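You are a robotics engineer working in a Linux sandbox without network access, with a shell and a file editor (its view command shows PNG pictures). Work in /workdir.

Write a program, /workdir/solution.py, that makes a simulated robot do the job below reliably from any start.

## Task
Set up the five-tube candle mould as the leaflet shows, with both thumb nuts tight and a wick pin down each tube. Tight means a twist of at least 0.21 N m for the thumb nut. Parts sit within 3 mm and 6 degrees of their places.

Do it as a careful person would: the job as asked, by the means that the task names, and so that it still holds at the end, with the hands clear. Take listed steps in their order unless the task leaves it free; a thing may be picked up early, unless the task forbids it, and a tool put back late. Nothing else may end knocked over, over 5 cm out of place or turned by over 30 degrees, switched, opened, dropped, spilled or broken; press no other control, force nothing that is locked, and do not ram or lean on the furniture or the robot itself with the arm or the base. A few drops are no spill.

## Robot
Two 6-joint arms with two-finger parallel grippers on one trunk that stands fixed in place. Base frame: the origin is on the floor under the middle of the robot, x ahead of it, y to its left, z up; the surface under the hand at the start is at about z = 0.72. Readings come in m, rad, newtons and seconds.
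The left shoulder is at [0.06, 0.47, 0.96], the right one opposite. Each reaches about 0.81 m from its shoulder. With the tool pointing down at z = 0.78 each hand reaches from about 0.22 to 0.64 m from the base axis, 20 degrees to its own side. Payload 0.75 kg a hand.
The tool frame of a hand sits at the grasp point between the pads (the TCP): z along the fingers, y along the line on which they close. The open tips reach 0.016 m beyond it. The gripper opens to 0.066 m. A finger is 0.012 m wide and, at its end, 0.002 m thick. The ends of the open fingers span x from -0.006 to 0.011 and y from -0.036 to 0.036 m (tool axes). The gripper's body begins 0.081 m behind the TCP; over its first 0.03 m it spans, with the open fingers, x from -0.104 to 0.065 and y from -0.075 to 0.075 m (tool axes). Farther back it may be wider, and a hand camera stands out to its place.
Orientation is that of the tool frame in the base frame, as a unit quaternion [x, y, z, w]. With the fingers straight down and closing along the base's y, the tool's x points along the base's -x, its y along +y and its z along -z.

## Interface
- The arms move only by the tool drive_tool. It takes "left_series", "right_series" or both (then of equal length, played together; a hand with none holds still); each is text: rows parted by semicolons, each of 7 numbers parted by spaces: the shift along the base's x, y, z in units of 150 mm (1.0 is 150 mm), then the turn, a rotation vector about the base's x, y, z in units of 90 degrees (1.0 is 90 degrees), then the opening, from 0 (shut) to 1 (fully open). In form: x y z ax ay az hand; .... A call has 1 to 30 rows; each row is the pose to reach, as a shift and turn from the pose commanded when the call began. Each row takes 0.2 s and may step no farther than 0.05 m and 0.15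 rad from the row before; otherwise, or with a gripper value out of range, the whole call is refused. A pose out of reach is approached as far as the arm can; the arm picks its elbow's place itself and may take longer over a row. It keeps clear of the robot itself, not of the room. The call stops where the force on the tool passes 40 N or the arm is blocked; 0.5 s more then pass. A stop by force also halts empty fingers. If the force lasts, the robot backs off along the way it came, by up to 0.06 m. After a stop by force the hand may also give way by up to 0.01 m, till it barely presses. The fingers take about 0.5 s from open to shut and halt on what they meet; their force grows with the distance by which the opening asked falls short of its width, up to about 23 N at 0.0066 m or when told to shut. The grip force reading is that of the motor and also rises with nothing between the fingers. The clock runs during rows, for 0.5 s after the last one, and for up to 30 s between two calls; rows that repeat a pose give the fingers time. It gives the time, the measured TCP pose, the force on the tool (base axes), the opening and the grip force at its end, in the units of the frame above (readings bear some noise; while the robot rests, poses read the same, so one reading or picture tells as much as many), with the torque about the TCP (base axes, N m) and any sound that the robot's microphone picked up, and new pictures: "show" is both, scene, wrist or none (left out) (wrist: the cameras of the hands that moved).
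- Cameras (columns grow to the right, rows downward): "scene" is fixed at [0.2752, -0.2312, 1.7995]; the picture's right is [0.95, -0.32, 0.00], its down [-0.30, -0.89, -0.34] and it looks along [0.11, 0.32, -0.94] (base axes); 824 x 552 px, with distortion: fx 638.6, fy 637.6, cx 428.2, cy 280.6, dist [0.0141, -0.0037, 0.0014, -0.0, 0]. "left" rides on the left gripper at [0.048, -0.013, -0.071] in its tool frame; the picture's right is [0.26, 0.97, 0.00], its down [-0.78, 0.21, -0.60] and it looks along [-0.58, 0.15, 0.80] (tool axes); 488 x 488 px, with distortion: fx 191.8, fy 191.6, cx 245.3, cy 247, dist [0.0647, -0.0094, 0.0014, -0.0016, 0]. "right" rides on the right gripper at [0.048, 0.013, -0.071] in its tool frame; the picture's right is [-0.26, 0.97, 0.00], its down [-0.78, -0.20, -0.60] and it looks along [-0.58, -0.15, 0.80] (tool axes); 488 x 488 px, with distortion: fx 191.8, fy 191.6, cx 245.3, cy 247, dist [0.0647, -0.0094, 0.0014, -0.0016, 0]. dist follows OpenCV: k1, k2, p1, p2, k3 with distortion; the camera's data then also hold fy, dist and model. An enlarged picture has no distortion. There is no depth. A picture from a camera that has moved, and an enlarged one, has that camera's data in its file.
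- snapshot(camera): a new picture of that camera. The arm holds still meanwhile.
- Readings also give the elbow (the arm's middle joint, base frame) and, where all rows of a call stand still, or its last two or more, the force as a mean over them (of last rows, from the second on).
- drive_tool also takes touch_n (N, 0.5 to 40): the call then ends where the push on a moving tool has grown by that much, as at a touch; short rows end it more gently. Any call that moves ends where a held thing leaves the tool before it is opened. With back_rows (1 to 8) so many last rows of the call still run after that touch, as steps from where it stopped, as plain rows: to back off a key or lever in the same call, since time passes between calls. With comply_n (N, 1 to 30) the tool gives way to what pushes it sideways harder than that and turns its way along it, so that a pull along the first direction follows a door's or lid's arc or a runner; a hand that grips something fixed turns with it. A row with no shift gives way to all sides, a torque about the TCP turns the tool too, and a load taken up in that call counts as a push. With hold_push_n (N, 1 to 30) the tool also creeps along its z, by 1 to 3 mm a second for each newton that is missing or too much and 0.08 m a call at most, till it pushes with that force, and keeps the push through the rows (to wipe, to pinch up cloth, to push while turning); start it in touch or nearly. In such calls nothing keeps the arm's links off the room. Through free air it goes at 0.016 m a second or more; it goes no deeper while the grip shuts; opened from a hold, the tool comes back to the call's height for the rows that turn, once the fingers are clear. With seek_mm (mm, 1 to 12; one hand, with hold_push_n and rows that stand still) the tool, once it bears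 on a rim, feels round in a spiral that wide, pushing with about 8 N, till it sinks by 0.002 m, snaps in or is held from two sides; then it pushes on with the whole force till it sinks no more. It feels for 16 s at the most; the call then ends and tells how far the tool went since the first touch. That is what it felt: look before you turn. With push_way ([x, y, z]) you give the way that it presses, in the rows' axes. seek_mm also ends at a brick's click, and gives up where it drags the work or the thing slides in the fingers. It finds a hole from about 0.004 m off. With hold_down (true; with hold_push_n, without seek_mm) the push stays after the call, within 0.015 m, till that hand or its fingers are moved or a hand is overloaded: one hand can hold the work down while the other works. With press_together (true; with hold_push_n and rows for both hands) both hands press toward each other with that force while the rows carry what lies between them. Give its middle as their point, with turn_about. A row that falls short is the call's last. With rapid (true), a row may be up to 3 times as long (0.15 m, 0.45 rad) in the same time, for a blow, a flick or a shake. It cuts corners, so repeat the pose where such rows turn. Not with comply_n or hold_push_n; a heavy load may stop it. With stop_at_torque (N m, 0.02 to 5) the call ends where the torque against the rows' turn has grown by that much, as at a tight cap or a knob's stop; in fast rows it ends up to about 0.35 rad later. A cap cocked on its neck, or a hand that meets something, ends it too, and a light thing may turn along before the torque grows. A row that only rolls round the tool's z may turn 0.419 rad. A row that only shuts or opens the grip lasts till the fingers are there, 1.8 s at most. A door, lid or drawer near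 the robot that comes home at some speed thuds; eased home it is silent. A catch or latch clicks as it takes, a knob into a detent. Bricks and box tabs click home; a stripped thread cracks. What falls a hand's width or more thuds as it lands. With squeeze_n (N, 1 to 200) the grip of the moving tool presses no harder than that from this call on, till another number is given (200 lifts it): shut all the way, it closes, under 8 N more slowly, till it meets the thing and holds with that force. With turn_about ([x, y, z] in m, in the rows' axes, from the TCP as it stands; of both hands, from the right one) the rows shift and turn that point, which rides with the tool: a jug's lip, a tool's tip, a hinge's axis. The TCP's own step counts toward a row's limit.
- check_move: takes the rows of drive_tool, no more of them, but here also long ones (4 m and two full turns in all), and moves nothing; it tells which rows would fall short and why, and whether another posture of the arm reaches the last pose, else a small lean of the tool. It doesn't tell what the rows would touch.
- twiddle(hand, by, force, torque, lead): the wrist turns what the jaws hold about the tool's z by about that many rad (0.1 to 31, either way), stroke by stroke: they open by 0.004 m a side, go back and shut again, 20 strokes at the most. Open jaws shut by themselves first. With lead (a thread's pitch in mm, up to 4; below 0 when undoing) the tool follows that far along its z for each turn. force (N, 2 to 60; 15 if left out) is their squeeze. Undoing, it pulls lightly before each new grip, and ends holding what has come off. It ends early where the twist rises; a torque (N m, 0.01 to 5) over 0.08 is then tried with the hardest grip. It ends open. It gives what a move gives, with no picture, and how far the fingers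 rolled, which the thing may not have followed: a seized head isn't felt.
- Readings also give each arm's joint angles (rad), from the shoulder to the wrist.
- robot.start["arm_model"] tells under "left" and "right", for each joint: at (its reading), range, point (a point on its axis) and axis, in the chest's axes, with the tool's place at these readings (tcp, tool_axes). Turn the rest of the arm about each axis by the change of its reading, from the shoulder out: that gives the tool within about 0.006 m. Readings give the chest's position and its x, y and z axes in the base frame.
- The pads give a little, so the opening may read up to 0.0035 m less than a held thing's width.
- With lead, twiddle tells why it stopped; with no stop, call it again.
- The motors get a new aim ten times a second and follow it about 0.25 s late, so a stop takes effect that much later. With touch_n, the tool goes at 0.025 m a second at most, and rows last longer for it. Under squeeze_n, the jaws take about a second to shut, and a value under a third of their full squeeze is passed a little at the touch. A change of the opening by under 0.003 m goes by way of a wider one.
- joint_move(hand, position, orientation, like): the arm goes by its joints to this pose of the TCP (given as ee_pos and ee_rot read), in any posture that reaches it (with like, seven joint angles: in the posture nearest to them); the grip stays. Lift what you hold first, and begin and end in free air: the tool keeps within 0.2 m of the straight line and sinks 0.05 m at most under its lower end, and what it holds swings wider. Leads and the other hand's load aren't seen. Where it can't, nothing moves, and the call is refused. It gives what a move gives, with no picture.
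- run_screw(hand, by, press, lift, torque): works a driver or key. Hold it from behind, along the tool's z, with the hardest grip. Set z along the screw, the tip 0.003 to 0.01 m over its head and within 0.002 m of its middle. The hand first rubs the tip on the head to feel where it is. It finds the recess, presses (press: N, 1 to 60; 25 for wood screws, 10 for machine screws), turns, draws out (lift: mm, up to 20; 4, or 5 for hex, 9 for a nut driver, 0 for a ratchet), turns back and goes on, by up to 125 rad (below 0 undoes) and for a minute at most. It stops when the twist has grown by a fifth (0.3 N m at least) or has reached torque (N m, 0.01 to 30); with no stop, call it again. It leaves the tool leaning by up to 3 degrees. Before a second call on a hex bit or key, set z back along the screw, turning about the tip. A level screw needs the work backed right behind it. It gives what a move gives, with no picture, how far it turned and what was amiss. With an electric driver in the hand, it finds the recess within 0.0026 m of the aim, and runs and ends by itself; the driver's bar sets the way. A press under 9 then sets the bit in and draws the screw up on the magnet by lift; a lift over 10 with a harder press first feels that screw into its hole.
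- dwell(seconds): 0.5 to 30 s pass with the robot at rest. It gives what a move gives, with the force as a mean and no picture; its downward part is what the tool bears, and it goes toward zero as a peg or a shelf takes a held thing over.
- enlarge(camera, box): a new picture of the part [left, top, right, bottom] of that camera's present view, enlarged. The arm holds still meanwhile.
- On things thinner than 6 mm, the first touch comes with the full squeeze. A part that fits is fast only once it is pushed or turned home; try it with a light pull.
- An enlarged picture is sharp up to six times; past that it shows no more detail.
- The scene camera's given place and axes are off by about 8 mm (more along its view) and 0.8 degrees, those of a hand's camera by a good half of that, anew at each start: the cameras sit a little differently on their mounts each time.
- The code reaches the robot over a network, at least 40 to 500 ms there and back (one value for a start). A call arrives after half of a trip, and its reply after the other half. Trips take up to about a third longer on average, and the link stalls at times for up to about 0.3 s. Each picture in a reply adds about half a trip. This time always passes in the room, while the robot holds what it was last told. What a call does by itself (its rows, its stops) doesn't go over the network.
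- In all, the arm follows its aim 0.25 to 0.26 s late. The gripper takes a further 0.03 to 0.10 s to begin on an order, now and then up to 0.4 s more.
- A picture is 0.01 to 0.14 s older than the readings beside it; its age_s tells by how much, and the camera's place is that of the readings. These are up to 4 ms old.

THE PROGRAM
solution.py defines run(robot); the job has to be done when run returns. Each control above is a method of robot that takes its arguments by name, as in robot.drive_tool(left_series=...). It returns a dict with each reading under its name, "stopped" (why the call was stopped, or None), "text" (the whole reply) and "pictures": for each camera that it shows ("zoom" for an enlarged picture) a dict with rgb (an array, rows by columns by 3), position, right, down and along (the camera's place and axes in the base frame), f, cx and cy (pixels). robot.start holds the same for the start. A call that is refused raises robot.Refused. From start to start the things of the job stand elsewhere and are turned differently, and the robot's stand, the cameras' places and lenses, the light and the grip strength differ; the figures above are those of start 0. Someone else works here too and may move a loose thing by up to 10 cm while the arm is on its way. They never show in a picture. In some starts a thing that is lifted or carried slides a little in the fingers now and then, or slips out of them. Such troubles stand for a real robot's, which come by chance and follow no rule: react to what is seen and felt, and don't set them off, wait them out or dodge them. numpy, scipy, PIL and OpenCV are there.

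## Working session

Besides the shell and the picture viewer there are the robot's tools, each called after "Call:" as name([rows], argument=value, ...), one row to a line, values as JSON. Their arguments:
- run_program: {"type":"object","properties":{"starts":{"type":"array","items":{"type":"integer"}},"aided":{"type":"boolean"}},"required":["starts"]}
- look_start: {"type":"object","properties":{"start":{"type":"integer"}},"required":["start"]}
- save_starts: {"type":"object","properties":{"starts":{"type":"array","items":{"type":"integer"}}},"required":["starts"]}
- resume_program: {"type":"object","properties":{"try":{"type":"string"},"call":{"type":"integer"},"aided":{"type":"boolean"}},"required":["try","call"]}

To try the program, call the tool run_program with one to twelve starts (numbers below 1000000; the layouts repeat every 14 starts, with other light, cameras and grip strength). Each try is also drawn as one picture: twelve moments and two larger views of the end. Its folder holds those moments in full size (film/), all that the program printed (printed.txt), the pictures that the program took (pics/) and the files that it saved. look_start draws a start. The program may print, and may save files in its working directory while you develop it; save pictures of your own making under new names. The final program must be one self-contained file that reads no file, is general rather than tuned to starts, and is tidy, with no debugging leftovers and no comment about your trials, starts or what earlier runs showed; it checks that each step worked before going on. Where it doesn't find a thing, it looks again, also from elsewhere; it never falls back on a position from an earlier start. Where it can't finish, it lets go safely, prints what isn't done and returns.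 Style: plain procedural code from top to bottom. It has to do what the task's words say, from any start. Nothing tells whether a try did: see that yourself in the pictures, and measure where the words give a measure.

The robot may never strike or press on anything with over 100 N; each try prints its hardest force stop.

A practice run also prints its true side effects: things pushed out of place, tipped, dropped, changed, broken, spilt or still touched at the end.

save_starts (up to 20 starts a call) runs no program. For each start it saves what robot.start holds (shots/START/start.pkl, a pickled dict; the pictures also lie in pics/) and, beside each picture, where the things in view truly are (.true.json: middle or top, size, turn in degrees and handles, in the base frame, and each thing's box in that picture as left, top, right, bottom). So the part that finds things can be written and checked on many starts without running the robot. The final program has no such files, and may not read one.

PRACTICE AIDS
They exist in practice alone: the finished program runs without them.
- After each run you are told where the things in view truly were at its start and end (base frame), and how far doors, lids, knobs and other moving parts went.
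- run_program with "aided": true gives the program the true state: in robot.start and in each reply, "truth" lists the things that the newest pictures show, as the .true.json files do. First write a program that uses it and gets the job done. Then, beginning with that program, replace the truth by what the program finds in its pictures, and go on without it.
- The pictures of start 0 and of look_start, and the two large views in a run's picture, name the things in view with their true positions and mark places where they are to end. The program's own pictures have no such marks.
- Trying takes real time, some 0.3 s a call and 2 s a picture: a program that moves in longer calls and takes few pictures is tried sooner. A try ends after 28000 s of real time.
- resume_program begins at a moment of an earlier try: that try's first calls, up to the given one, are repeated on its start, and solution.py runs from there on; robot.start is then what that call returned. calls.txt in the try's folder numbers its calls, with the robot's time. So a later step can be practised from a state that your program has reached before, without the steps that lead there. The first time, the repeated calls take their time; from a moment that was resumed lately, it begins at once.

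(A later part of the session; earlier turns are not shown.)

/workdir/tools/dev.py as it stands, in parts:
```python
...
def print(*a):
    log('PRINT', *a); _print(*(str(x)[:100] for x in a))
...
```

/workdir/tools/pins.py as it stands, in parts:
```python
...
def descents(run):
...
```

```bash
cd /workdir; sed -n 180,227p src/45_move.py; sed -n 1,140p src/80_handle.py
```

```text
def raised(poses, gap, load=()):
    """The tool poses, lifted as far as needed to pass over everything on the table."""
    return shift(z=np.maximum(CLEAR_HEIGHT - lowest(poses, gap, load), 0)) @ poses


def load_points(hand):
    held = ARM[hand]["held"]
    return points_of(held["kind"], held["in_hand"]) if held else ()


def rise(hand):
    if ARM[hand]["gap"] == 0 and not ARM[hand]["held"]:
        grip(hand, max(finger_gap(hand), 12) + 10)
    now = tool_pose(hand)
    goal = raised(now, ARM[hand]["gap"], load_points(hand))
    if goal[2, 3] > now[2, 3] + 6:
        go(hand, goal)


def travel(hand, goal):
    """Rise clear, and swing to the goal or to the clear pose straight above it."""
    ARM[hand]["parked"] = False
    rise(hand)
    take_bearings(hand)
    gap, load = ARM[hand]["gap"], load_points(hand)
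    start, end = joints(hand), inverse(hand, raised(goal, gap, load))
    path = inverse(hand, raised(forward(hand, np.linspace(start, end, 60)), gap, load))
    path = np.vstack([start, np.clip(path, JOINT_LOW + ARM[hand]["offset"], JOINT_HIGH + ARM[hand]["offset"])])
    poses = forward(hand, path)
    steps = np.array([to_vector(D) for D in inv(poses[:-1]) @ poses[1:]])
    rows = np.r_[0, np.cumsum(np.maximum(norm(steps[:, :3], axis=1) / 28, norm(steps[:, 3:], axis=1) / 0.1))]
    at = eased(rows[-1]) * rows[-1]
    stopped = drive(hand, np.array([np.interp(at, rows, angles) for angles in path.T]).T)
    if stopped:
        raise Trouble("the %s arm was stopped: %s" % (hand, stopped))


def park(hand):
    """Fold the arm in, out of the scene camera's way; a loaded hand stays over the table."""
    if not ARM[hand]["parked"]:
        if ARM[hand]["held"]:
            travel(hand, shift(280, -400 * SIDE[hand], 950) @ DOWN)
        else:
            travel(hand, shift(60, -200 * SIDE[hand], 1000) @ turn("z", SIDE[hand] * np.pi / 2) @ DOWN)
        ARM[hand]["parked"] = True


# ---------------------------------------------------------------- taking and setting parts

def sight(hand, thing, doubt):
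    """Fit a thing to a fresh picture of the hand's camera."""
    pic = look_at(hand, points_of(thing["kind"], thing["pose"]), 28)
    return fit([pic], SHAPES[thing["kind"]], thing["pose"], doubt, besides(thing))


def resight(hand, thing, doubt):
    """Measure a thing again; one that isn't there any more is forgotten."""
    found = sight(hand, thing, doubt)
    if found["score"] < least_score(thing) - 0.08 or found["count"] < 25:
        forget(thing)
        raise Trouble("the %s is not where it was" % thing["kind"])
    thing["pose"] = found["pose"]
    return found


def sight_mould(hand, near):
    """Measure where the mould stands, as this hand sees it."""
    form, pose, held = mould_shape(), base_pose(), ARM[hand]["held"]
    if held:
        held["pose"] = tool_pose(hand) @ held["in_hand"]
    points = apply(pose, form["edges"][:, :3])
    pic = look_at(hand, points[norm(points[:, :2] - near[:2, 3], axis=1) < 130], 10)
    found = fit([pic], form, pose, spread(2, 2, 0.7, 0.15, 0.15, 0.6), loose())
    if found["score"] < 0.35:
        raise Trouble("the mould is not where it was")
    set_base(upright(found["pose"] @ inv(pose) @ near) @ inv(upright(near)) @ pose)


def rolled_flat(hand):
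    """How the bar may lie in the fingers if they took it aslant and it has rolled flat against them."""
    in_hand = ARM[hand]["held"]["in_hand"]
    plate = shift(*apply(in_hand, 18 * UP) * [1, 0, 1]) @ turn("y", np.arctan2(-in_hand[2, 0], in_hand[0, 0]))
    rolls = np.array([0, 180]) + 90 * (finger_gap(hand) < 12)
    return [T for T in plate @ turn("x", rolls * DEG) @ shift(z=-18) if lean_of(inv(in_hand) @ T) < 135 * DEG]


def sight_held(hand):
    """Measure how the part lies in the fingers, in which it may have slid up or down."""
    thing = ARM[hand]["held"]
    pic = look_at(hand, points_of(thing["kind"], tool_pose(hand) @ thing["in_hand"]), 25)
    for widen, draws, slides in ((1, 24, (0, -5, -10, 5)), (16, 120, (0,))):
        poses = [shift(z=z) @ pic["tool"] @ thing["in_hand"] for z in slides]
        poses += [pic["tool"] @ T for T in rolled_flat(hand) if thing["kind"] == "bar"]
        fits = [fit([pic], SHAPES[thing["kind"]], T, widen * spread(1.5, 0.4, 1.5, 1, 3, 1, inv(T) @ pic["tool"] @ shift(*PAD)),
                    besides(thing), draws) for T in poses]
        found = max(fits, key=lambda f: f["score"] + 0.03 * (f is fits[0]))
        if found["score"] > 0.36:
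            thing.update(pose=found["pose"], in_hand=inv(pic["tool"]) @ found["pose"])
            return
    raise Trouble("the %s can't be made out in the fingers" % thing["kind"])


def shut_on(hand, thing, hold, squeeze=200):
    """Shut the fingers on a point of a part, and check by their opening that they have it."""
    in_hand, width = inv(tool_pose(hand)) @ thing["pose"], PARTS[thing["kind"]]["width"]
    if not any(EMPTY_GAP < grip(hand, 0, squeeze_n=squeeze) < width + 2.5 for _ in range(2)):
        grip(hand, width + TAKE_ROOM)
        raise Trouble("the fingers have missed the %s" % thing["kind"])
    thing.update(slot=None, in_hand=shift(y=-apply(in_hand, hold)[1]) @ in_hand)
    ARM[hand]["held"] = thing


def close_in(hand, thing, tool, squeeze):
    """Come down on a part, looking for it again twice, and grip it. Gives the tool's pose."""
    kind, way = thing["kind"], way_out(tool)
    grasp, hold = inv(thing["pose"]) @ tool, apply(inv(thing["pose"]) @ tool, PAD)
    for across in (4, 1.5):
        pose = resight(hand, thing, rest_doubt(thing, across, 1))["pose"]
        tool = pose @ grasp if COUNT[kind] == 1 or thing["rest"] else shift(*apply(pose, hold) - apply(tool, PAD)) @ tool
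        if across > 2:
            go(hand, shift(*way * (22 + (kind == "tube") * 10)) @ tool)
    line_up(hand, tool, [PAD], 0, 1.0, way)
    shut_on(hand, thing, hold, squeeze)
    thing.update(home=thing["pose"], taken_at=tool)
    return tool


def seize(hand, thing, tool, squeeze=200):
    park(HANDS[hand == "left"])
    rise(hand)
    ARM[hand]["gap"] = PARTS[thing["kind"]]["width"] + TAKE_ROOM
    travel(hand, tool)
    go(hand, shift(*22 * way_out(tool) + (28 + (thing["kind"] == "tube") * 10) * UP) @ tool)
    return close_in(hand, thing, tool, squeeze)


def on_mould(kind, pose):
    return (np.abs(points_of(kind, inv(base_pose()) @ pose)[:, :2]) < [140, 35]).all(1).any()


def pin_depth(pose):
    """How deep a pin stands in the mould or in its block."""
    return PARTS["pin"]["depth"] if on_mould("pin", pose) else 42


def take(hand, thing, tool):
    """Pick a part up. A pin is drawn out with a light grip, in which it can swivel instead of binding in its hole."""
    if thing["kind"] == "pin" and not thing["rest"]:
        tool = seize(hand, thing, tool, min(3.5 + WORLD["setbacks"], 7))
        try:
            for above in range(15, pin_depth(thing["pose"]) + 25, 20):
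                go(hand, shift(z=above) @ tool, 8)
        finally:
            grip(hand, 0, squeeze_n=200)
    else:
        go(hand, shift(z=25) @ seize(hand, thing, tool), 8)
    sight_held(hand)


def carry_over(hand, target):
    """Bring the held part high over the target. Gives the tool pose in which it is to be left there."""
    planned = leave_pose(hand, target)
    if planned is None:
        raise Trouble("the %s hand can't set the %s down there" % (hand, ARM[hand]["held"]["kind"]))
    travel(hand, planned)
    sight_held(hand)
    return planned


def tool_for(hand, target, planned):
    """The tool pose nearest to the planned one that holds the part upright at the target."""
    thing = ARM[hand]["held"]
    yaw = yaw_of(inv(target) @ planned @ thing["in_hand"])
    if COUNT[thing["kind"]] == 1:
        yaw = np.pi * round(yaw / np.pi)
    return target @ turn("z", yaw) @ inv(thing["in_hand"])


def let_go(hand):
    """Take the push off, open the fingers a little and draw them up."""
    thing, arm = ARM[hand]["held"], ARM[hand]
    tool = tool_pose(hand)
    thing["pose"], arm["held"] = tool @ thing["in_hand"], None
    go(hand, shift(z=2) @ tool)
    grip(hand, PARTS[thing["kind"]]["width"] + LEAVE_ROOM)
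    if abs(tool[2, 1]) > 0.1:
        tool = shift(*18 * way_out(tool)) @ tool
```

```bash
cd /workdir; cat src/50_find.py
```

```text
# ---------------------------------------------------------------- finding things on the table

COUNT = {"base": 1, "trough": 1, "bar": 1, "rack": 1, "block": 1, "cup": 4, "seal": 5, "nut": 2, "tube": 5, "pin": 5}

# Range of hue (degrees) and of saturation by which a kind of thing is known.
COLOURS = {"base": (170, 300, 0.0, 0.6), "trough": (80, 175, 0.07, 1), "bar": (255, 335, 0.05, 1),
           "rack": (10, 70, 0.0, 1), "block": (10, 70, 0.0, 1), "cup": (0, 45, 0.0, 1), "seal": (335, 375, 0.4, 1),
           "pin": (195, 250, 0.2, 1), "nut": (34, 75, 0.0, 1), "tube": (0, 360, 0.0, 0.3)}

# The ways a thing can rest, upright first: its pose over a point of the table, the height of its clearest edges
# and, where it has fallen over, its holds: how far along, how high, and with the fingers turned how far from crosswise.
LYING, ON_SIDE, UPSIDE_DOWN = turn("y", 90 * DEG), turn("x", 90 * DEG), turn("x", 180 * DEG)
RESTS = {kind: [(np.eye(4), height, [])] for kind, height in (
    ("base", 16), ("trough", 22), ("bar", 22), ("rack", 20), ("block", 50), ("cup", 35), ("seal", 30), ("nut", 14),
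    ("tube", 80))}
RESTS["pin"] = [(shift(z=4), 126, []),
                (shift(-62, 0, 1) @ turn("y", 87 * DEG), 8, [(x, 6, 0) for x in (-20, -5, 10, 25)])]
RESTS["tube"] += [(shift(-40, 0, 12) @ LYING, 12, [(-32, 12, 0), (-20, 12, 0)])]
RESTS["seal"] += [(shift(-14, 0, 13) @ LYING, 13, [(-10, 13, 0)]),
                  (shift(z=30) @ UPSIDE_DOWN, 29, [(0, 27, yaw) for yaw in range(0, 180, 30)])]
RESTS["nut"] += [(shift(-9, 0, 13.8) @ LYING, 14, [(0, 14, 0)]),
                 (shift(z=14) @ UPSIDE_DOWN, 12, [(0, 8, yaw) for yaw in range(0, 180, 30)])]
RESTS["bar"] += [(shift(0, 18, 9) @ ON_SIDE, 15, [(x, z, 0) for x in range(-80, 81, 20) for z in (9, 14)]),
                 (shift(z=22) @ UPSIDE_DOWN, 8, [(x, 7, 0) for x in range(-80, 81, 20)]
                  + [(x, 18.5, yaw) for x in POSTS for yaw in (60, 90, 120)])]


def bed_of(thing):
    """The frame on the table over which a thing rests, x along it."""
    return thing["pose"] @ inv(RESTS[thing["kind"]][thing["rest"]][0])


def colour_mask(rgb, kind):
    low, high, pale, strong = COLOURS[kind]
    hue, saturation, value = cv2.split(cv2.cvtColor(rgb.astype("f4") / 255, cv2.COLOR_RGB2HSV))
    tinted = ((hue - low) % 360 <= high - low) & (saturation >= pale) & (saturation <= strong) & (value > 0.02)
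    washed_out = (value > 0.93) & (saturation < 0.1) & (kind in ("bar", "nut", "rack", "block"))
    return tinted | washed_out | (value < 0.6) & (saturation < 0.1) & (value > 0.02) & (kind == "base")


def coloured(kind, points):
    return points[:, 2] > (100 if kind == "pin" else -1)


def colour_share(pic, thing):
    """How much of a thing's area in the picture has its colour; of a pin, the head counts."""
    area, points = np.zeros(pic["rgb"].shape[:2], "u1"), points_of(thing["kind"], np.eye(4))
    points = apply(thing["pose"], points[coloured(thing["kind"], points)])
    cv2.fillConvexPoly(area, cv2.convexHull(project(pic, points).astype("i4")), 1)
    return (area & colour_mask(pic["rgb"], thing["kind"])).sum() / (area.sum() + 1)


def top_view(pic, z, step):
    """The picture laid onto a level plane (rows along x, columns along y), and the points of its pixels."""
    (x0, y0), (x1, y1) = pic.get("area", ((130, -600), (880, 680)))
    x, y = np.meshgrid(np.arange(x0, x1, step), np.arange(y0, y1, step), indexing="ij")
    points = np.dstack([x, y, np.full(x.shape, z)])
    pixel = norm(points[len(x) // 2].mean(0) - pic["pose"][:3, 3]) / pic["f"]
    smooth = cv2.GaussianBlur(pic["rgb"], (0, 0), max(0.3, 0.35 * step / pixel))
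    return cv2.remap(smooth, project(pic, points).astype("f4"), None, cv2.INTER_LINEAR), points


def template(kind, T, eye, step):
    """Kernels for the edge directions and the coloured area of a thing, as seen on the level plane through the origin."""
    form, local_eye = SHAPES[kind], apply(inv(T), eye)
    flatten = np.vstack([np.eye(2), -eye[:2] / eye[2]])
    edges = outline(form, local_eye)
    if lean_of(T) > 1:
        edges = edges[~hidden(edges[:, :3], local_eye, form["solids"], -0.15)]
        edges = edges[np.unique(apply(T, edges[:, :3]) @ flatten // 2, axis=0, return_index=True)[1]]
    else:
        edges = edges[np.abs(apply(T, edges[:, :3])[:, 2] - 4.25) < 9.75]
    cells = (apply(T, edges[:, :3]) @ flatten / step).round().astype("i4")
    half = np.abs(cells).max() + 1
    cells += half
    angles = 2 * np.arctan2(*(edges[:, 3:] @ T[:3, :3].T @ flatten).T[::-1])
    kernel = np.zeros((3, 2 * half + 1, 2 * half + 1), "f4")
    np.add.at(kernel[0], tuple(cells.T), np.cos(angles) / len(cells))
    np.add.at(kernel[1], tuple(cells.T), -np.sin(angles) / len(cells))
    cv2.fillConvexPoly(kernel[2], cv2.convexHull(cells[coloured(kind, edges), ::-1].copy()), 1)
    return kernel


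def changed_parts(pic):
    """A mask of where the scene camera's picture differs from the first one, with a margin."""
    first = WORLD.setdefault("first overview", pic)
    scale = pic["f"] / first["f"]
    before = cv2.warpAffine(first["rgb"], np.c_[np.eye(2) * scale, pic["centre"] - first["centre"] * scale], pic["rgb"].shape[1::-1])
    change = np.log((cv2.blur(pic["rgb"], (3, 3)) + np.float32(25)) / (cv2.blur(before, (3, 3)) + np.float32(25)))
    change = np.abs(change - cv2.blur(change, (121, 121))).max(2) > 0.16
    margin = int(20 * pic["f"] / norm((pic["pose"] - base_pose())[:3, 3]))
    return cv2.blur(change.astype("f4"), (2 * margin + 1,) * 2) > 0.005


def may_have_fallen(kind, pose):
    """Whether the scene camera has seen a change where a part would lie, or can't see that place of the work area."""
    pic = WORLD["overview"]
    pixels = project(pic, apply(pose, visible_edges(pic, SHAPES[kind], pose, THINGS)[:, :3])).astype(int)
    return pic["changed"][pixels[:, 1], pixels[:, 0]].mean() > 0.4 if len(pixels) > 20 else abs(pose[1, 3] - 45) < 525


def candidates(pic, kind, known, n, way=0):
    """The n likeliest poses of a thing that rests in the given way, by edges that no known thing explains."""
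    rest, height, _ = RESTS[kind][way]
    z, lying = WORLD["table"] + height, abs(rest[2, 2]) < 0.5
    step = 2.5 if COUNT[kind] == 1 else 1.5 if lying else 1.0
    view, points = top_view(pic, z, step)
    field = edge_directions(view, 0.7)
    for thing in known:
        edges = visible_edges(pic, SHAPES[thing["kind"]], thing["pose"])
        ends = np.stack([apply(thing["pose"], edges[:, :3] + s * edges[:, 3:]) for s in (-2, 2)], 1)
        cells = (onto_plane(pic, project(pic, ends), z) - points[0, 0])[..., 1::-1] / step
        cv2.polylines(field, list(cells.round().astype("i4")), False, (0, 0), 2)
    eye = pic["pose"][:3, 3] - points.mean((0, 1)) if way else np.array([0.01, 0.01, 1000.0])
    if lying or kind in ("rack", "block"):
        yaws = np.arange(0, 360, 4)
    else:
        yaws = np.arange(0, 180, 2) if COUNT[kind] == 1 else [0]
    colour = colour_mask(view, kind).astype("f4")
    best, best_yaw = np.full(colour.shape, -1, "f4"), np.zeros(colour.shape)
    for yaw in np.multiply(yaws, DEG):
        kernel = template(kind, shift(z=-height) @ turn("z", yaw) @ rest, eye, step)
        share = cv2.filter2D(colour, -1, kernel[2] / kernel[2].sum())
        votes = sum(cv2.filter2D(field[..., i], -1, kernel[i]) for i in (0, 1)) * np.minimum(0.3 + 1.4 * share, 1)
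        best_yaw[votes > best] = yaw
        best = np.maximum(best, votes)
    on_table = (points[..., 0] > STAND_EDGE[0] - 12) & (points[..., 0] < LEAFLET_X + 140)
    peaks = np.argwhere((best == maximum_filter(best, 15)) & (best > 0.25) & on_table)
    poses = [shift(*points[p][:2], WORLD["table"]) @ turn("z", best_yaw[p]) @ rest
             for p in sorted(map(tuple, peaks), key=lambda p: -best[p])[:100]]
    return [pose for pose in poses if not way or may_have_fallen(kind, pose)][:n]


def of_kind(kind):
    return [t for t in THINGS if t["kind"] == kind]


def loose(kind=None):
    return [t for t in THINGS if t["slot"] is None and kind in (None, t["kind"])]


def forget(thing):
    THINGS[:] = besides(thing)
    WORLD["lost"].append(thing)


def besides(thing):
    return [t for t in THINGS if t is not thing]


def base_pose():
    return of_kind("base")[0]["pose"]


def mould_shape():
    return merged([(t["kind"], t["seat"]) for t in THINGS if t["slot"] is not None])


def set_base(pose):
    for thing in THINGS:
        if thing["slot"] is not None:
            thing["pose"] = pose @ thing["seat"]


def middle_of(kind, pose):
    points = points_of(kind, pose)
    return (points.min(0) + points.max(0)) / 2


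def impossible(kind, pose):
    """Whether a thing at this pose would reach into the table or a known thing, be a drawing, or a pin on its tip."""
    points, (x, y, _) = points_of(kind, pose), middle_of(kind, pose)
    far_edge = LEAFLET_X + (0 if kind == "tube" and lean_of(pose) > 1 else 70)
    if kind in PARTS and x > far_edge and abs(y) < 260 or points[:, 2].min() < WORLD["table"] - 25:
        return True
    if kind == "pin":
        return lean_of(pose) < 0.5 and any(norm((t["pose"] - pose)[:2, 3]) > 75 for t in of_kind("block"))
    points = np.vstack([points, (points + points.mean(0)) / 2])
    for other in THINGS:
        if lean_of(pose) > 1 or {kind, other["kind"]} not in ({"tube", "rack"}, {"block", "pin"}):
            local = apply(inv(other["pose"]), points + 3 * UP)
            if any(((local @ s[:, :3].T + s[:, 3]).max(1) < -2).sum() > 3 for s in SHAPES[other["kind"]]["solids"]):
                return True
    return False


def rest_doubt(thing, across, up, pitch=2.0):
    """How far the pose of a resting thing may be off; pitch is for the length of a fallen one."""
    kind = thing["kind"]
    rest, height, _ = RESTS[kind][thing["rest"]]
    spin = 8 if kind == "nut" else 1.5
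    if thing["rest"]:
        roll = 0.3 if COUNT[kind] > 1 and abs(rest[2, 2]) < 0.5 else 2.0
        return spread(across, across, 2.5 * up, roll, pitch, spin + 0.5, inv(rest))
    lean = 2.0 if kind == "pin" else 0.4
    return spread(across, across, up, lean, lean, spin, shift(z=height * 0.85))


def seat_fit(pic, kind, slot, others):
    """The best fit of a part in its seat or on its way down there."""
    doubt = spread(1, 1, 1.5, 1.5, 1.5, 8 if kind == "nut" else 0.5, shift(z=PARTS[kind]["hold"]))
    heights = np.arange(0, min(PARTS[kind]["depth"] + THREAD, 40), 4)
    return max((fit([pic], SHAPES[kind], shift(z=height) @ slot_pose(kind, slot), doubt, others, 12) for height in heights),
               key=lambda found: found["score"])


def askew_fit(pic, kind, place):
    """The best fit of a small round part that is seen at a place, whichever way it points and on whatever it lies."""
    centre, ray = shift(*middle_of(kind, np.eye(4))), pic["pose"][:3, 3] - place
    poses = [shift(*place + ray * lift / ray[2]) @ turn("z", yaw * DEG) @ turn("y", pitch * DEG) @ inv(centre)
             for lift in (2, 18) for pitch in (20, 55, 90, 135) for yaw in range(0, 360, 40)]
    for size, keep in ((1, 6), (0.5, 2), (0.3, 1)):
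        fits = [fit([pic], SHAPES[kind], T, spread(6, 6, 6, 14, 14, 3, centre) * size ** 2, THINGS, 12) for T in poses]
        fits = sorted(fits, key=lambda found: -found["score"] * min(found["count"], 70))[:keep]
        poses = [found["pose"] for found in fits]
    lean = lean_of(poses[0])
    return dict(fits[0], kind=kind, slot=None, rest=int(lean > 55 * DEG) + int(lean > 135 * DEG), score=fits[0]["score"] - 0.05)


def search(pic, kind, thorough):
    """Where things of a kind may be that aren't known yet, best first; a thorough search also tries fallen and seated ones."""
    hits = []
    for way in range(len(RESTS[kind]) if thorough else 1):
        for pose in candidates(pic, kind, THINGS, 4 if thorough else COUNT[kind] + 7, way):
            thing = {"kind": kind, "pose": pose, "rest": way, "slot": None}
            found = fit([pic], SHAPES[kind], pose, rest_doubt(thing, 2, 1 if way else 2.5), THINGS, 8)
            if way and kind in ("pin", "bar", "trough") and found["score"] < 0.6:
                leaning = fit([pic], SHAPES[kind], pose, rest_doubt(thing, 9, 9, 12), THINGS, 100)
                found = leaning if leaning["score"] > found["score"] + 0.1 else found
            thing.update(found)
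            if not impossible(kind, thing["pose"]) and not (way and kind == "pin" and colour_share(pic, thing) < 0.2):
                hits.append(thing)
    for slot in open_slots(kind) if thorough else ():
        hits.append(dict(seat_fit(pic, kind, slot, THINGS), kind=kind, rest=0, slot=None))
    for pin in [t for t in WORLD["lost"] if t["kind"] == kind == "pin" and "home" in t and not t["rest"]][-1:]:
        for height in (20, 40):
            stuck = fit([pic], SHAPES[kind], shift(z=height) @ pin["home"], spread(1.5, 1.5, 6, 6, 6, 1), THINGS, 100)
            hits.append(dict(stuck, kind=kind, rest=0, slot=None))
    if "tool" in pic and kind in ("seal", "nut") and all(hit["score"] < 0.58 for hit in hits):
        hits = [hit for hit in hits if colour_share(pic, hit) > 0.25]
        for hit in sorted(hits, key=lambda hit: -hit["score"] * colour_share(pic, hit))[:1]:
            found = askew_fit(pic, kind, middle_of(kind, hit["pose"]))
            if colour_share(pic, found) > 0.5 and may_have_fallen(kind, found["pose"]):
                hits.append(found)
    hits = [hit for hit in hits if hit["count"] > max(24, (0.12 if hit["rest"] else 0.25) * len(SHAPES[kind]["edges"]))]
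    return sorted(hits, key=lambda hit: -hit["score"])


def least_score(thing):
    """The score from which a fit shows that a thing is there; lying down, the bright parts mirror the table."""
    return 0.38 if thing["rest"] and thing["kind"] in ("pin", "tube") else 0.48


def in_plain_view(pic, thing):
    form, pose = SHAPES[thing["kind"]], thing["pose"]
    return (in_frame(pic, project(pic, points_of(thing["kind"], pose))).all()
            and len(visible_edges(pic, form, pose, besides(thing))) > 0.4 * len(form["edges"]))


def take_stock(pic):
    """Check the loose things and bare seals that the picture should show, and search it for what is missing.

    A part that has been lost may have fallen over, so only a hand's camera is trusted to find it again.
    """
    for seal in of_kind("seal"):
        if seal["slot"] in open_slots("tube") and "tool" not in pic and in_plain_view(pic, seal):
            if seat_fit(pic, "seal", seal["slot"], besides(seal))["score"] < 0.45:
                forget(seal)
    for thing in loose():
        if in_plain_view(pic, thing) and all(ARM[hand]["held"] is not thing for hand in HANDS):
            found = fit([pic], SHAPES[thing["kind"]], thing["pose"], rest_doubt(thing, 2.5, 1.5), besides(thing), 8)
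            thing["pose"] = found["pose"]
            if found["score"] < least_score(thing) - 0.15 * ("tool" in pic):
                forget(thing)
    for kind, count in COUNT.items():
        close = "tool" in pic and kind in PARTS
        if len(of_kind(kind)) < count and (close or not any(t["kind"] == kind in PARTS for t in WORLD["lost"])):
            for hit in search(pic, kind, close):
                apart = [norm(middle_of(kind, hit["pose"]) - middle_of(kind, t["pose"])) for t in of_kind(kind)]
                if hit["score"] > least_score(hit) and len(apart) < count and min(apart, default=99) > 20:
                    THINGS.append(dict(hit, eye=pic["pose"][:3, 3]))


def find_mould(pic):
    form, pose = mould_shape(), base_pose()
    doubt = spread(4, 4, 0.3, 0.05, 0.05, 1.5)
    fits = [fit([pic], form, pose, doubt, loose())]
    if fits[0]["score"] < 0.4:
        for T in candidates(pic, "base", loose(), 4):
            fits.append(fit([pic], form, T @ turn("z", np.pi * round(yaw_of(inv(T) @ pose) / np.pi)), doubt, loose()))
    found = max(fits, key=lambda f: f["score"])
    if found["score"] >= 0.4:
        set_base(upright(found["pose"]))


def table_points():
    x, y = np.meshgrid(np.arange(190, 780, 15), np.arange(-480, 570, 15))
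    return np.c_[x.ravel(), y.ravel(), np.full(x.size, WORLD["table"] + 20)]


def overview():
    for hand in HANDS:
        park(hand)
        if ARM[hand]["held"]:
            ARM[hand]["held"]["pose"] = tool_pose(hand) @ ARM[hand]["held"]["in_hand"]
    WORLD["overview"] = mosaic("scene", table_points(), 3)
    return WORLD["overview"]


def nearest_hand(pose):
    return min(HANDS, key=lambda hand: norm(pose[:2, 3] - ARM[hand]["shoulder"][:2]))


def hover(hand, place):
    """Bring the hand's camera high over a place on the table."""
    outward = np.arctan2(*(place[:2] - ARM[hand]["shoulder"][:2])[::-1])
    tools = shift(*place[:2], WORLD["table"]) @ turn("z", outward) @ turn("y", np.arange(0, -60, -5) * DEG) @ DOWN
    tools = raised(tools @ shift(40, 0, -270), FULL_GAP)
    park(HANDS[hand == "left"])
    rise(hand)
    ARM[hand]["gap"] = FULL_GAP
    travel(hand, tools[np.minimum(joint_room(hand, inverse(hand, tools)), 0.1).argmax()])


def look_closer(place, reach=170):
    """Take stock of the table round a place with the camera of the nearer hand."""
    hand = nearest_hand(shift(*place))
    hover(hand, place)
    take_stock(dict(look_at(hand, place, reach), area=(place[:2] - 1.5 * reach, place[:2] + 1.5 * reach)))


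def missing():
    return [kind for kind in PARTS if len(of_kind(kind)) < COUNT[kind]]


def survey():
    """Find out how things stand; what the scene camera misses or only suspects is sought with the hands' cameras."""
    pic = overview()
    pic["changed"] = changed_parts(pic)
    find_mould(pic)
    take_stock(pic)
    if any(ARM[hand]["held"] for hand in HANDS):
        return
    suspects = [hit for kind in missing() for hit in search(pic, kind, True)[:3] if hit["score"] > 0.25]
    mistaken = [middle_of(t["kind"], t["pose"]) for t in WORLD["lost"] if t["rest"]]
    suspects.sort(key=lambda hit: sum(norm(middle_of(hit["kind"], hit["pose"]) - place) < 40 for place in mistaken))
    suspects += [t for t in WORLD["lost"] if t["kind"] in missing()][-2:] + of_kind("base")
    places = [(middle_of(t["kind"], t["pose"]), 45 + np.ptp(SHAPES[t["kind"]]["edges"], axis=0).max() / 2) for t in suspects]
    grid = [np.array([x, y, WORLD["table"]]) for x in (300, 470, 640) for y in (-380, -130, 130, 380)]
    for place, reach in places + [(p, 170) for p in sorted(grid, key=lambda p: norm(p - places[0][0]))]:
        if missing():
            look_closer(place, reach)
```

```bash
cd /workdir; cat src/70_plan.py; cat exp/e12.py; cat tools/pins.py
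```

```text
# ---------------------------------------------------------------- planning how to take and set a part
# For each part: where along the base it goes and at what height, how far it slides into its seat and how
# well it must be lined up for that, its width between the fingers, and the height at which the pads take it.

PARTS = {
    "seal": {"slots": SOCKETS, "seat": 10, "depth": 7, "play": 0.5, "width": 26, "hold": 15.5},
    "tube": {"slots": SOCKETS, "seat": 28, "depth": 12, "play": 0.5, "width": 24, "hold": 62},
    "trough": {"slots": (0,), "seat": 102.6, "depth": 45.5, "play": 0.7, "width": 48, "hold": 11},
    "bar": {"slots": (0,), "seat": 112.6, "depth": 35.5, "play": 0.7, "width": 18, "hold": 17},
    "nut": {"slots": POSTS, "seat": 134.6, "depth": 5.5, "play": 0.5, "width": 27.5, "hold": 9.5},
    "pin": {"slots": SOCKETS, "seat": 28.6, "depth": 106, "play": 0.9, "width": 13, "hold": 116},
}
THREAD, PITCH, TIGHT, WRIST_FRICTION = 8.0, 1.25, 0.21, 0.16
PAD = np.array([3.0, 0.0, 10.0])
TAKE_ROOM, LEAVE_ROOM, NEAR_HOME = 14, 7, 3.2


def slot_pose(kind, slot):
    return base_pose() @ shift(slot, 0, PARTS[kind]["seat"])


def grasps(kind, centre=0):
    """Tool poses in the part's frame that take it, and how awkward each is. A pin's tip has to stay in view."""
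    if COUNT[kind] == 1:
        rolls = range(-32, 33, 8) if kind == "bar" else range(-12, 13, 4)
        ways = [(x, 0, tilt, roll) for x in range(-80, 81, 20) for tilt in range(-42, 43, 7) for roll in rolls]
    else:
        tilts = range(-48, 7, 3) if kind == "pin" else range(-56, 57, 4)
        ways = [(0, higher, tilt, 0) for tilt in tilts for higher in ((0, 9) if kind in ("seal", "tube") else (0,))]
    x, higher, tilt, roll = np.array(ways, float).T
    height = PARTS[kind]["hold"] + higher + np.abs(tilt) / 30 + np.abs(roll) / 4 * (kind == "trough")
    poses = shift(x, 0, height) @ turn("x", roll * DEG) @ turn("y", tilt * DEG) @ DOWN @ shift(*-PAD)
    return poses, ((np.abs(x) - abs(centre)) / (18 if kind == "bar" else 12)) ** 2 + higher + (tilt / 20) ** 2 + np.abs(roll) / 4


def spins(kind):
    return turn("z", np.arange(0, 360, 180 if COUNT[kind] == 1 else 10) * DEG)


def clearance(hand, tool, gap, things):
    """The gap between the hand or forearm at each tool pose and the things on the table."""
    pieces = hand_pieces(gap)
    solids, corners = [hull(piece) for piece in pieces], np.vstack(pieces)
    points = np.vstack([points_of(t["kind"], t["pose"]) for t in things])
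    points = points[np.unique(points // 3, axis=0, return_index=True)[1]]
    points = points[points[:, 2] > WORLD["table"] + 5]
    tall = points[points[:, 2] > WORLD["table"] + 100]
    elbows, wrists, _ = links(hand, inverse(hand, tool))
    gaps = []
    for T, elbow, wrist in zip(tool, elbows[:, :3, 3], wrists[:, :3, 3]):
        local = apply(inv(T), points)
        local = local[(np.abs(local - [-19, 0, -92]) < [105, 95, 128]).all(1)]
        gap = min((local @ s[:, :3].T + s[:, 3]).max(1).min(initial=20) for s in solids)
        along = np.clip((tall - wrist) @ (elbow - wrist) / norm(elbow - wrist) ** 2, 0, 1)
        forearm = norm(tall - wrist - np.outer(along, elbow - wrist), axis=1).min() - 45
        body = apply(T, corners[corners[:, 2] < -65]) - [0, 0, WORLD["table"]]
        leaflet = (max(LEAFLET_X, T[0, 3] + 20) + 0.7 * body[:, 2] - body[:, 0]).min()
        stand = (apply(T, corners)[:, ::2] - STAND_EDGE).max(1).min()
        gaps.append(min(gap, forearm, leaflet, stand, (body[:, 2].min() - 12) / 3))
    return np.array(gaps)


def pose_costs(hand, tool, kind, grasp, room, things, spare=1.0):
    """How bad each tool pose is for reach and clearance; infinite where it leaves less than spare mm.

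    After repeated setbacks the costs are stirred, so that another way gets tried.
    """
    gap = PARTS[kind]["width"] + room
    high = raised(tool, gap, () if grasp is None else points_of(kind, inv(grasp)))
    q, q_high = inverse(hand, tool), inverse(hand, shift(z=10) @ high)
    reach = np.minimum(joint_room(hand, q), joint_room(hand, q_high))
    usable = (reach > 0.03 * spare) & (np.abs(q - q_high).max(1) < 1.5) & (lowest(tool, gap) > spare)
    costs = np.full(len(tool), np.inf)
    if usable.any():
        free = clearance(hand, tool[usable], gap, things)
        if np.abs(tool[:, 2, 1]).max() > 0.1:
            free = np.minimum(free, clearance(hand, (shift(*22 * way_out(tool).T) @ tool)[usable], gap, things))
        cramped = np.maximum(9 - free, 0) ** 2 / 6 + 8 * np.maximum(0.25 - reach[usable], 0)
        stretched = 6 * np.maximum(1 - q[usable, 2], 0) + 0.1 * np.abs(q[usable][:, [3, 5]]).sum(1)
        costs[usable] = np.where(free > spare, cramped + stretched, np.inf)
    return costs + max(WORLD["setbacks"] - 1, 0) * WORLD["random"].uniform(0, 2, len(costs))


def plan(kind, source, target, things, centre=0):
    """The best way for one hand to carry a part, held near a centre along it, from one pose to another among these things."""
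    best = {"cost": np.inf}
    poses, awkward = grasps(kind, centre)
    for i in np.argsort(awkward):
        for hand in HANDS:
            if awkward[i] < best["cost"]:
                take, leave = source @ spins(kind) @ poses[i], target @ spins(kind) @ poses[i]
                if (joint_room(hand, inverse(hand, leave)) > 0).any():
                    taking = pose_costs(hand, take, kind, poses[i], TAKE_ROOM, things)
                    taking[(inv(source) @ take)[:, 0, 3] * centre < -400] = np.inf
                    if awkward[i] + taking.min() < best["cost"]:
                        leaving = pose_costs(hand, shift(z=3) @ leave, kind, poses[i], LEAVE_ROOM, things)
                        cost = awkward[i] + taking.min() + leaving.min()
                        if cost < best["cost"]:
                            best = {"cost": cost, "hand": hand, "take": take[taking.argmin()]}
    return best


def leave_pose(hand, target):
    """The best tool pose that sets the held part at the target, as it now lies in the fingers, or None."""
    thing = ARM[hand]["held"]
    grasp = inv(thing["in_hand"])
    tools = target @ spins(thing["kind"]) @ grasp
    costs = pose_costs(hand, shift(z=3) @ tools, thing["kind"], grasp, LEAVE_ROOM, besides(thing), -1.5)
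    return tools[costs.argmin()] if costs.min() < np.inf else None


def plan_strokes(slot):
    """The hand, its grasp, and the angles from and to which it can best turn a nut; a stretched arm is unsteady."""
    best = (-np.inf,)
    for hand in HANDS:
        for grasp, awkward in zip(*grasps("nut")):
            grasp = shift(z=0.5) @ grasp @ shift(x=PAD[0])
            tools = slot_pose("nut", slot) @ spins("nut") @ grasp
            usable = pose_costs(hand, shift(z=4) @ tools, "nut", grasp, TAKE_ROOM, [t for t in THINGS if t["kind"] != "nut"]) < np.inf
            q = inverse(hand, tools)
            onward = usable & np.roll(usable, 1) & (np.abs(np.roll(q, 1, 0) - q).max(1) < 0.45)
            for start in np.flatnonzero(onward):
                steps = min(np.roll(onward[::-1], start + 1).argmin(), 28)
                merit = steps / (4 + awkward + 15 * max(0.95 - q[start, 2], 0))
                if merit > best[0]:
                    best = (merit, hand, grasp, start * 10 * DEG, (start - steps) * 10 * DEG)
    if len(best) == 1:
        raise Trouble("no hand can turn the nut")
    return best[1:]


def free_spots(thing, hands, n):
    """Poses on bare table, well clear of other things, that the given hands reach most easily."""
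    kind, step = thing["kind"], 5.0
    view, points = top_view(WORLD["overview"], WORLD["table"], step)
    inside = (points[..., 0] > 205) & (points[..., 0] < 630) & (np.abs(points[..., 1] - 40) < 460)
    tint = np.diff(np.log(view + 4.0), axis=2)
    bare = inside & (norm(tint - np.median(tint[inside], 0), axis=2) < 0.2) & (view.max(2) > 15)
    low, tall = bare.astype("u1"), np.ones(bare.shape, "u1")
    for other in besides(thing):
        corners = points_of(other["kind"], other["pose"])
        cells = cv2.convexHull(((corners - points[0, 0])[:, 1::-1] / step).round().astype("i4"))
        cv2.fillConvexPoly(tall if corners[:, 2].max() > WORLD["table"] + 60 else low, cells, 0)
    low, tall = (cv2.distanceTransform(mask, cv2.DIST_L2, 5) * step for mask in (low, tall))
    far = sum(np.maximum(np.abs(norm(points[..., :2] - ARM[hand]["shoulder"][:2], axis=2) - 410) - 110, 0) for hand in hands)
    spots = []
    for yaw in np.arange(0, 180, 15 if COUNT[kind] == 1 else 180) * DEG:
        footprint = np.zeros((61, 61), "u1")
        cells = (points_of(kind, turn("z", yaw))[:, 1::-1] / step + 30).round().astype("i4")
        cv2.fillConvexPoly(footprint, cv2.convexHull(cells), 1)
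        to_low, to_tall = cv2.erode(low, footprint), cv2.erode(tall, footprint)
        merit = np.minimum(to_low, 45) + np.minimum(to_tall, 60) + np.minimum(tall, 115) - far / 2
        merit = np.where(np.minimum(to_low, to_tall) >= 20, merit - norm(points - thing["pose"][:3, 3], axis=2) / 50, -1e3)
        for cell in map(tuple, np.argwhere((merit == maximum_filter(merit, 9)) & (merit > -1e3))):
            spots.append((merit[cell], shift(*points[cell]) @ turn("z", yaw)))
    return [pose for _, pose in sorted(spots, key=lambda spot: -spot[0])[:n]]


def open_slots(kind):
    taken = [t["slot"] for t in of_kind(kind)]
    return sorted((s for s in PARTS[kind]["slots"] if s not in taken), key=lambda s: slot_pose(kind, s)[1, 3])


def halts_for(thing, hands):
    """Places, each with its slot, where a part can be left for a while. A pin can only stand in a hole of the bar."""
    if thing["kind"] == "pin":
        return [(slot_pose("pin", slot), slot) for slot in open_slots("pin")]
    return [(spot, None) for spot in free_spots(thing, hands, 8)]


def plan_halt(thing, target, later=()):
    """The best way to set a part down so that it can be taken from there to the target."""
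    kind, best = thing["kind"], {"cost": np.inf}
    for spot, slot in halts_for(thing, {nearest_hand(thing["pose"]), nearest_hand(target)}):
        onward = plan(kind, spot, target, besides(thing) + list(later))["cost"]
        if onward < best["cost"]:
            first = plan(kind, thing["pose"], spot, besides(thing))
            if first["cost"] + onward < best["cost"]:
                best = dict(first, cost=first["cost"] + onward, spot=spot, slot=slot)
    return best


def in_the_way(thing):
    """The loose parts without which a hand would get at this one."""
    kind, pose = thing["kind"], thing["pose"]
    kept, movable, blocking = [], [], []
    for other in sorted(besides(thing), key=lambda t: -norm((t["pose"] - pose)[:2, 3])):
        near = norm(points_of(other["kind"], other["pose"]) - pose[:3, 3], axis=1).min() < 230
        (movable if near and other["slot"] is None and other["kind"] in PARTS else kept).append(other)
    if plan(kind, pose, pose, kept)["cost"] < np.inf:
        for other in movable:
            (kept if plan(kind, pose, pose, kept + [other])["cost"] < np.inf else blocking).append(other)
    return blocking


def plan_drag(nut):
    """A pin, the way to take it, and the tool poses in which it hooks the nut and draws it to where a hand gets at it."""
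    crowd = np.vstack([points_of(t["kind"], t["pose"]) for t in besides(nut)])[:, :2]
    for length in (60, 90, 120, 160):
        best = (np.inf,)
        for angle in np.arange(0, 360, 15) * DEG:
            steps = np.linspace(0, length, 8)
            path = shift(steps * np.cos(angle), steps * np.sin(angle)) @ upright(nut["pose"])
            if norm(crowd - path[1:, None, :2, 3], axis=2).min() < 22 or path[-1, 0, 3] > max(path[0, 0, 3] + 20, 640):
                continue
            onward = plan("nut", path[-1], path[-1], besides(nut))["cost"]
            for pin in loose("pin") if onward < min(best[0], 16) else ():
                way = plan("pin", pin["pose"], path[0], besides(pin))
                if way["cost"] < np.inf:
                    grasp = inv(pin["pose"]) @ way["take"]
                    tools = shift(z=3) @ path[:, None] @ spins("pin") @ grasp
                    costs = np.max([pose_costs(way["hand"], row, "pin", grasp, 0, besides(pin)) for row in tools], 0)
                    if onward + way["cost"] + costs.min() < best[0]:
                        best = (onward + way["cost"] + costs.min(), pin, way, tools[[0, -1], costs.argmin()])
        if len(best) > 1:
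            return best[1:]
    raise Trouble("no hand gets at the nut")


def fallen_grasps(thing):
    """The ways to pick up a fallen part: hand, tool pose in the part's frame and cost."""
    kind, gap = thing["kind"], PARTS[thing["kind"]]["width"] + TAKE_ROOM
    holds = RESTS[kind][thing["rest"]][2]
    x, z, yaw, roll, tilt = np.array([(x, z, yaw + half, roll, tilt) for x, z, yaw in holds for half in (0, 180)
                                      for roll in range(-32, 33, 8) for tilt in range(-48, 49, 8)], float).T
    tools = bed_of(thing) @ shift(x, 0, z) @ turn("z", yaw * DEG)
    tools = tools @ turn("x", roll * DEG) @ turn("y", tilt * DEG) @ DOWN @ shift(*-PAD)
    lift = np.maximum(max(points_of(kind, thing["pose"])[:, 2].min() - WORLD["table"] - 1, 1.1) - lowest(tools, gap), 0)
    usable = lift < 4.5
    tools, awkward = (shift(z=lift) @ tools)[usable], (lift + np.abs(roll) / 3 + (x / 45) ** 2)[usable]
    return [(hand, inv(thing["pose"]) @ tool, cost) for hand in HANDS for tool, cost in
            zip(tools, awkward + pose_costs(hand, tools, kind, None, TAKE_ROOM, besides(thing))) if cost < np.inf]


def hands_apart(first, second, gap):
    """The least gap between two hands at these tool poses while either backs off."""
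    pieces = [np.array(piece) for piece in hand_pieces(gap)]
    points = np.vstack([np.linspace(piece[:, None], piece[None], 12).reshape(-1, 3) for piece in pieces])
    points = points[np.unique(points // 2, axis=0, return_index=True)[1]]
    poses = [inv(first @ shift(z=-a)) @ second @ shift(z=-b) for a, b in ((0, 0), (0, 20), (0, 45), (20, 0), (45, 0))]
    points = np.vstack([apply(T, points) for T in poses + [inv(poses[0])]])
    return min((points @ s[:, :3].T + s[:, 3]).max(1).min() for s in map(hull, pieces))


def stand_off(hand, tool):
    return shift(y=-130 * SIDE[hand]) @ tool


def meeting_poses(kind, left, right):
    """Poses in the air in which the hands may hold a part with these two grasps, and the joints' room in each."""
    up = -(left + right)[:3, 2]
    ahead = np.cross(((left - right) @ [0, 0, -200, 1])[:3], up)
    between = shift(*(left + right)[:3, 3] / 2)
    between[:3, :3] = np.transpose([axis / norm(axis) for axis in (ahead, np.cross(up, ahead), up)])
    x, y, z, yaw, pitch, roll = WORLD["random"].uniform((260, -80, 200, -1, -0.9, -0.4), (520, 80, 440, 1, 0.3, 0.4), (1500, 6)).T
    poses = shift(x, y, WORLD["table"] + z) @ turn("z", yaw) @ turn("y", pitch) @ turn("x", roll) @ inv(between)
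    room = np.sign((poses[:, 0, :3] @ points_of(kind, np.eye(4)).T).min(1) + poses[:, 0, 3] - STAND_EDGE[0])
    for hand, grasp in zip(HANDS, (left, right)):
        tools = np.array([poses @ grasp, poses @ grasp @ shift(z=-50)])
        q = inverse(hand, np.concatenate([tools, stand_off(hand, tools)]))
        fine = (np.ptp(q, axis=0).max(1) < 1) & (lowest(tools, FULL_GAP, points_of(kind, inv(grasp))).min(0) > CLEAR_HEIGHT)
        room = np.minimum(room, np.where(fine, joint_room(hand, q).min(0), -1))
    return poses, room


def plan_leaving(hand, thing, grasp, halts):
    """At which of these halts, and in which tool pose, a hand best leaves a part that it has in this grasp."""
    best = {"cost": np.inf}
    for spot, slot in halts:
        tools = spot @ spins(thing["kind"]) @ grasp
        costs = pose_costs(hand, shift(z=3) @ tools, thing["kind"], grasp, LEAVE_ROOM, besides(thing))
        if costs.min() < best["cost"]:
            best = {"cost": costs.min(), "hand": hand, "leave": tools[costs.argmin()], "spot": spot, "slot": slot}
    return best


def plan_pass(thing, givings):
    """In which of these ways one hand holds a fallen part, and where and how the other takes it over to set it upright."""
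    kind, best = thing["kind"], {"cost": np.inf}
    poses, awkward = grasps(kind)
    halts, leavings = {hand: halts_for(thing, {hand, nearest_hand(base_pose())}) for hand in HANDS}, {}
    if not givings:
        return best
    odds = np.exp(-np.array([cost for _, _, cost in givings]) / 3), np.exp(-awkward / 3)
    for i, j in zip(*(WORLD["random"].choice(len(p), 600, p=p / p.sum()) for p in odds)):
        giver, given, cost = givings[i]
        taker, taken = HANDS[giver == "left"], WORLD["random"].choice(spins(kind)) @ poses[j]
        cost += awkward[j]
        if cost < best["cost"] and -0.65 < given[:3, 2] @ taken[:3, 2] < 0.6:
            if (taker, j) not in leavings:
                leavings[taker, j] = plan_leaving(taker, thing, poses[j], halts[taker])
            apart = hands_apart(given, taken, PARTS[kind]["width"] + TAKE_ROOM)
            cost += leavings[taker, j]["cost"] + max(22 - apart, 0) / 2
            if cost < best["cost"] and apart > 3:
                meetings, room = meeting_poses(kind, *((given, taken) if giver == "left" else (taken, given)))
                cost += 25 * max(0.3 - room.max(), 0)
                if cost < best["cost"] and room.max() > 0.05:
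                    best = dict(leavings[taker, j], cost=cost, giver=giver, given=given, taken=taken,
                                meeting=meetings[room.argmax()])
    return best


def main(robot):
    t0 = time.time(); set_up(robot); calibrate(); survey()
    for kind in ('trough', 'bar'):
        for i in range(4):
            if open_slots(kind):
                try:
                    for h in HANDS:
                        if ARM[h]['held']: put_down(h)
                    fit_one(kind)
                except Trouble as e:
                    print('Setback', e); survey()
            if time.time() - t0 > 1100: return
        if open_slots(kind): return
    way, pin, slot = min(((plan('pin', t['pose'], slot_pose('pin', s), besides(t)), t, s) for t in loose('pin') for s in (SOCKETS[0], SOCKETS[1], SOCKETS[-1])), key=lambda w: w[0]['cost'])
    H = way['hand']; take(H, pin, way['take'])
    planned = carry_over(H, slot_pose('pin', slot)); sight_seat(H, slot, planned); sight_held(H)
    goal = tool_for(H, aim_for('pin', slot), planned); seat = (goal @ pin['in_hand'])[2, 3]
    line_up(H, goal, lead_points(pin), 108.5, 0.9); lower(H, goal, lead_points(pin), 99)
    goal, height = straighten(H, seat, 106)
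    if height > 102: return print('not in')
    rnd = np.random.default_rng(int(goal[0, 3] * 100)); n = dict(A=0, B=0, C=0); g0 = finger_gap(H); y = goal[:3, 1]; x = np.cross(y, UP)
    _print('in at %.0f s, lean %.0f' % (time.time() - t0, lean_of(goal @ DOWN) / DEG))
    def rows(hs, pace, rest):
        out = []
        for a, b in zip(hs, hs[1:]): out += list(a + (b - a) * eased(abs(b - a) / pace)) + [b] * rest
        return out
    R = dict(A=rows([96, 84, 72, 60], 4, 2) + rows([60, 96], 4, 0), B=rows([96, 52, 96, 52, 96, 52, 96], 16, 1)); R['C'] = R['A']
    while time.time() - t0 < 1650:
        c = 'ABC'[rnd.integers(3)]
        off = rnd.uniform(-1.2, 1.2) * x + (rnd.uniform(-1.5, 1.5) if c != 'C' else rnd.choice([-6, 6])) * y
        take_bearings(H); n[c] += 1
        try:
            drive(H, inverse(H, np.array([shift(*off + h * UP) @ goal for h in R[c]])))
        except Trouble as e: _print('EVENT', c, n, e); break
        pose = tool_pose(H) @ pin['in_hand']; mouth = slot_pose('pin', slot) @ shift(z=103)
        pic = look_at(H, points_of('pin', pose), 25)
        f = fit([pic], SHAPES['pin'], pose, spread(1.5, 1, 3, 3, 3, 1, shift(z=116)), besides(pin), 60); P = f['pose']
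        b = _fit([pic], SHAPES['bar'], of_kind('bar')[0]['pose'], spread(2, 2, 1, .3, .3, .5), [pin])
        at = apply(P, (mouth[2, 3] - P[2, 3]) * UP) - mouth[:3, 3]
        log('CYC', c, 'out %.1f left %.1f h %.1f g %.1f sc %.2f bar %.2f' % (at @ x, at @ y, P[2, 3] - seat, finger_gap(H), f['score'], b['score']))
        if abs(at @ y) > 3 or abs(finger_gap(H) - g0) > 0.55 or b['score'] < 0.3:
            _print('EVENT', c, n, 'f%03d' % DEV['n'], at.round(1), finger_gap(H) - g0); break
    else: _print('NONE', n)
    cv2.imwrite('end.jpg', look_at(H, slot_pose('pin', slot)[:3, 3] + 115 * UP, 30)['rgb'][..., ::-1])
import sys,re,glob,numpy as np
num=r'[-+]?\d*\.?\d+'
def moves(lines):
    for l in lines:
        m=re.search(r'\. dr (\w) \[(.*?)\] e \[(.*?)\] \[(.*?)\] F \[(.*?)\] Mz (\S+) g (\S+) f (\S+)',l)
        if m:
            a=lambda s:np.array([float(x) for x in s.split()])
            yield dict(n=int(l.split()[0]),t=float(l.split()[1]),h=m[1],p=a(m[2]),e=a(m[3]),r=a(m[4]),F=a(m[5]),g=float(m[7]),f=float(m[8]))
def descents(run):
    L=open(run+'/log.txt').read().split('\n'); kind=None; out=[]; cur=None
    for l in L:
        if '>take ' in l: kind=l.split('>take ')[1].split()[1].split('@')[0]
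        if '>set_in' in l and kind=='pin': cur=None; out.append(dict(lines=[],slot=l.split()[-1])); on=True
        elif out and not out[-1].get('done'):
            if '>lower' in l and 'goal' not in out[-1]:
                out[-1]['goal']=np.array([float(x) for x in re.search(r'\[(.*?)\]',l)[1].split()]); out[-1]['lean']=re.search(r'\]/(\d+)',l)[1]
            if '>let_go' in l or 'PRINT' in l or '<lower_deep' in l or '<lower_pin' in l: out[-1]['done']=1
            elif 'goal' in out[-1]: out[-1]['lines'].append(l)
    return [dict(d,m=list(moves(d['lines']))) for d in out if 'goal' in d]
if __name__=='__main__':
  for R in sys.argv[1:]:
    for run in sorted(glob.glob('/workdir/runs/%s_start*'%R)):
        s=[]
        for d in descents(run):
            m=d['m']
            if not m: continue
            g=np.array([x['g'] for x in m]); i=np.argmax(np.abs(g-g[0])>0.25)
            s.append('%s%s:%d'%(m[0]['h'],d['lean'],len(m))+(' [%+.1f@%.0f #%d end %.1f]'%(g[i]-g[0],m[i]['p'][2]-d['goal'][2],m[i]['n'],g[-1]) if i else ''))
        if s: print(run[14:], 'f%.0f'%m[0]['f'] if m else '', ' '.join(s))
```

```bash
cd /workdir; cat > /tmp/a.py <<'E'
import sys,glob; sys.path.insert(0,'tools')
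from pins import *
n=0
for run in sorted(glob.glob('/workdir/runs/02[138]_start*')):
    for d in descents(run):
        m=d['m']
        if not m: continue
        n+=1
        h=np.array([x['p'][2]-d['goal'][2] for x in m])
        k=(h>97).sum()
        if k>=5: print(run[14:],d['lean'],' '.join('%.1f'%x for x in h[:k+2]))
print(n)
E
python3 /tmp/a.py | cut -c1-170 | tail -50
```

```text
021_start54 28 107.0 106.2 105.5 104.3 103.8 100.7 86.6 75.3
021_start58 43 104.2 104.7 102.4 100.9 101.4 104.7 99.2 87.4 75.1
021_start60 30 107.6 103.5 103.1 101.2 100.1 100.5 96.3 82.6
021_start62 49 108.3 104.1 103.8 103.8 98.8 90.8 88.8
021_start62 37 107.5 106.7 104.1 104.7 102.0 99.0 85.2 74.3
023_start64 30 109.5 106.6 102.0 99.8 97.3 85.1 72.0
023_start67 30 102.7 103.1 99.7 99.7 98.7 89.7 87.2
023_start67 20 108.4 105.5 99.6 99.4 97.7 84.0 71.4
023_start67 0 106.8 105.3 101.2 99.8 97.1 82.9 71.7
023_start68 30 104.3 104.2 99.4 99.1 98.3 87.1 75.0
023_start70 48 110.3 106.1 102.9 101.1 98.2 83.7 72.3
023_start72 43 106.7 107.8 104.3 103.7 100.2 98.1 82.3 70.7
028_start100 44 105.4 105.9 115.7 111.8 111.9 107.1 108.9 110.7 111.6 110.7 106.9 103.3 102.1 98.6 83.0 74.6
028_start104 24 104.8 103.6 103.7 102.3 105.3 111.6 108.9 108.9 109.1 113.9 106.2 106.7 108.1 104.6 101.6 98.3 83.4 79.6
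028_start108 19 109.7 107.2 107.8 102.3 98.8 86.3 73.7
028_start109 25 106.1 105.5 112.4 117.9 109.8 108.3 107.5 107.3 108.1 108.8 108.1 107.0 104.8 101.7 98.1 87.4 75.8
028_start109 1 105.0 104.9 108.0 104.9 104.9 108.7 119.3 109.1 104.9 105.1 107.2 104.9 104.9 104.9 105.2 112.9 112.7 110.2 110.5 110.8 111.0 119.1 114.7 114.6 109.8 106.1
028_start98 33 108.0 106.3 114.9 117.2 111.0 108.2 103.7 100.3 97.0 96.7
028_start98 38 106.9 115.1 115.3 114.3 113.6 110.7 106.7 103.9 98.8 88.7 84.7
028_start99 27 107.4 106.0 113.6 115.1 111.6 111.3 111.4 111.6 110.1 109.4 108.5 109.8 112.1 109.9 107.6 109.0 109.4 113.1 128.5 115.5 113.4 111.3 107.2 106.1 101.8 94.1 
187
```

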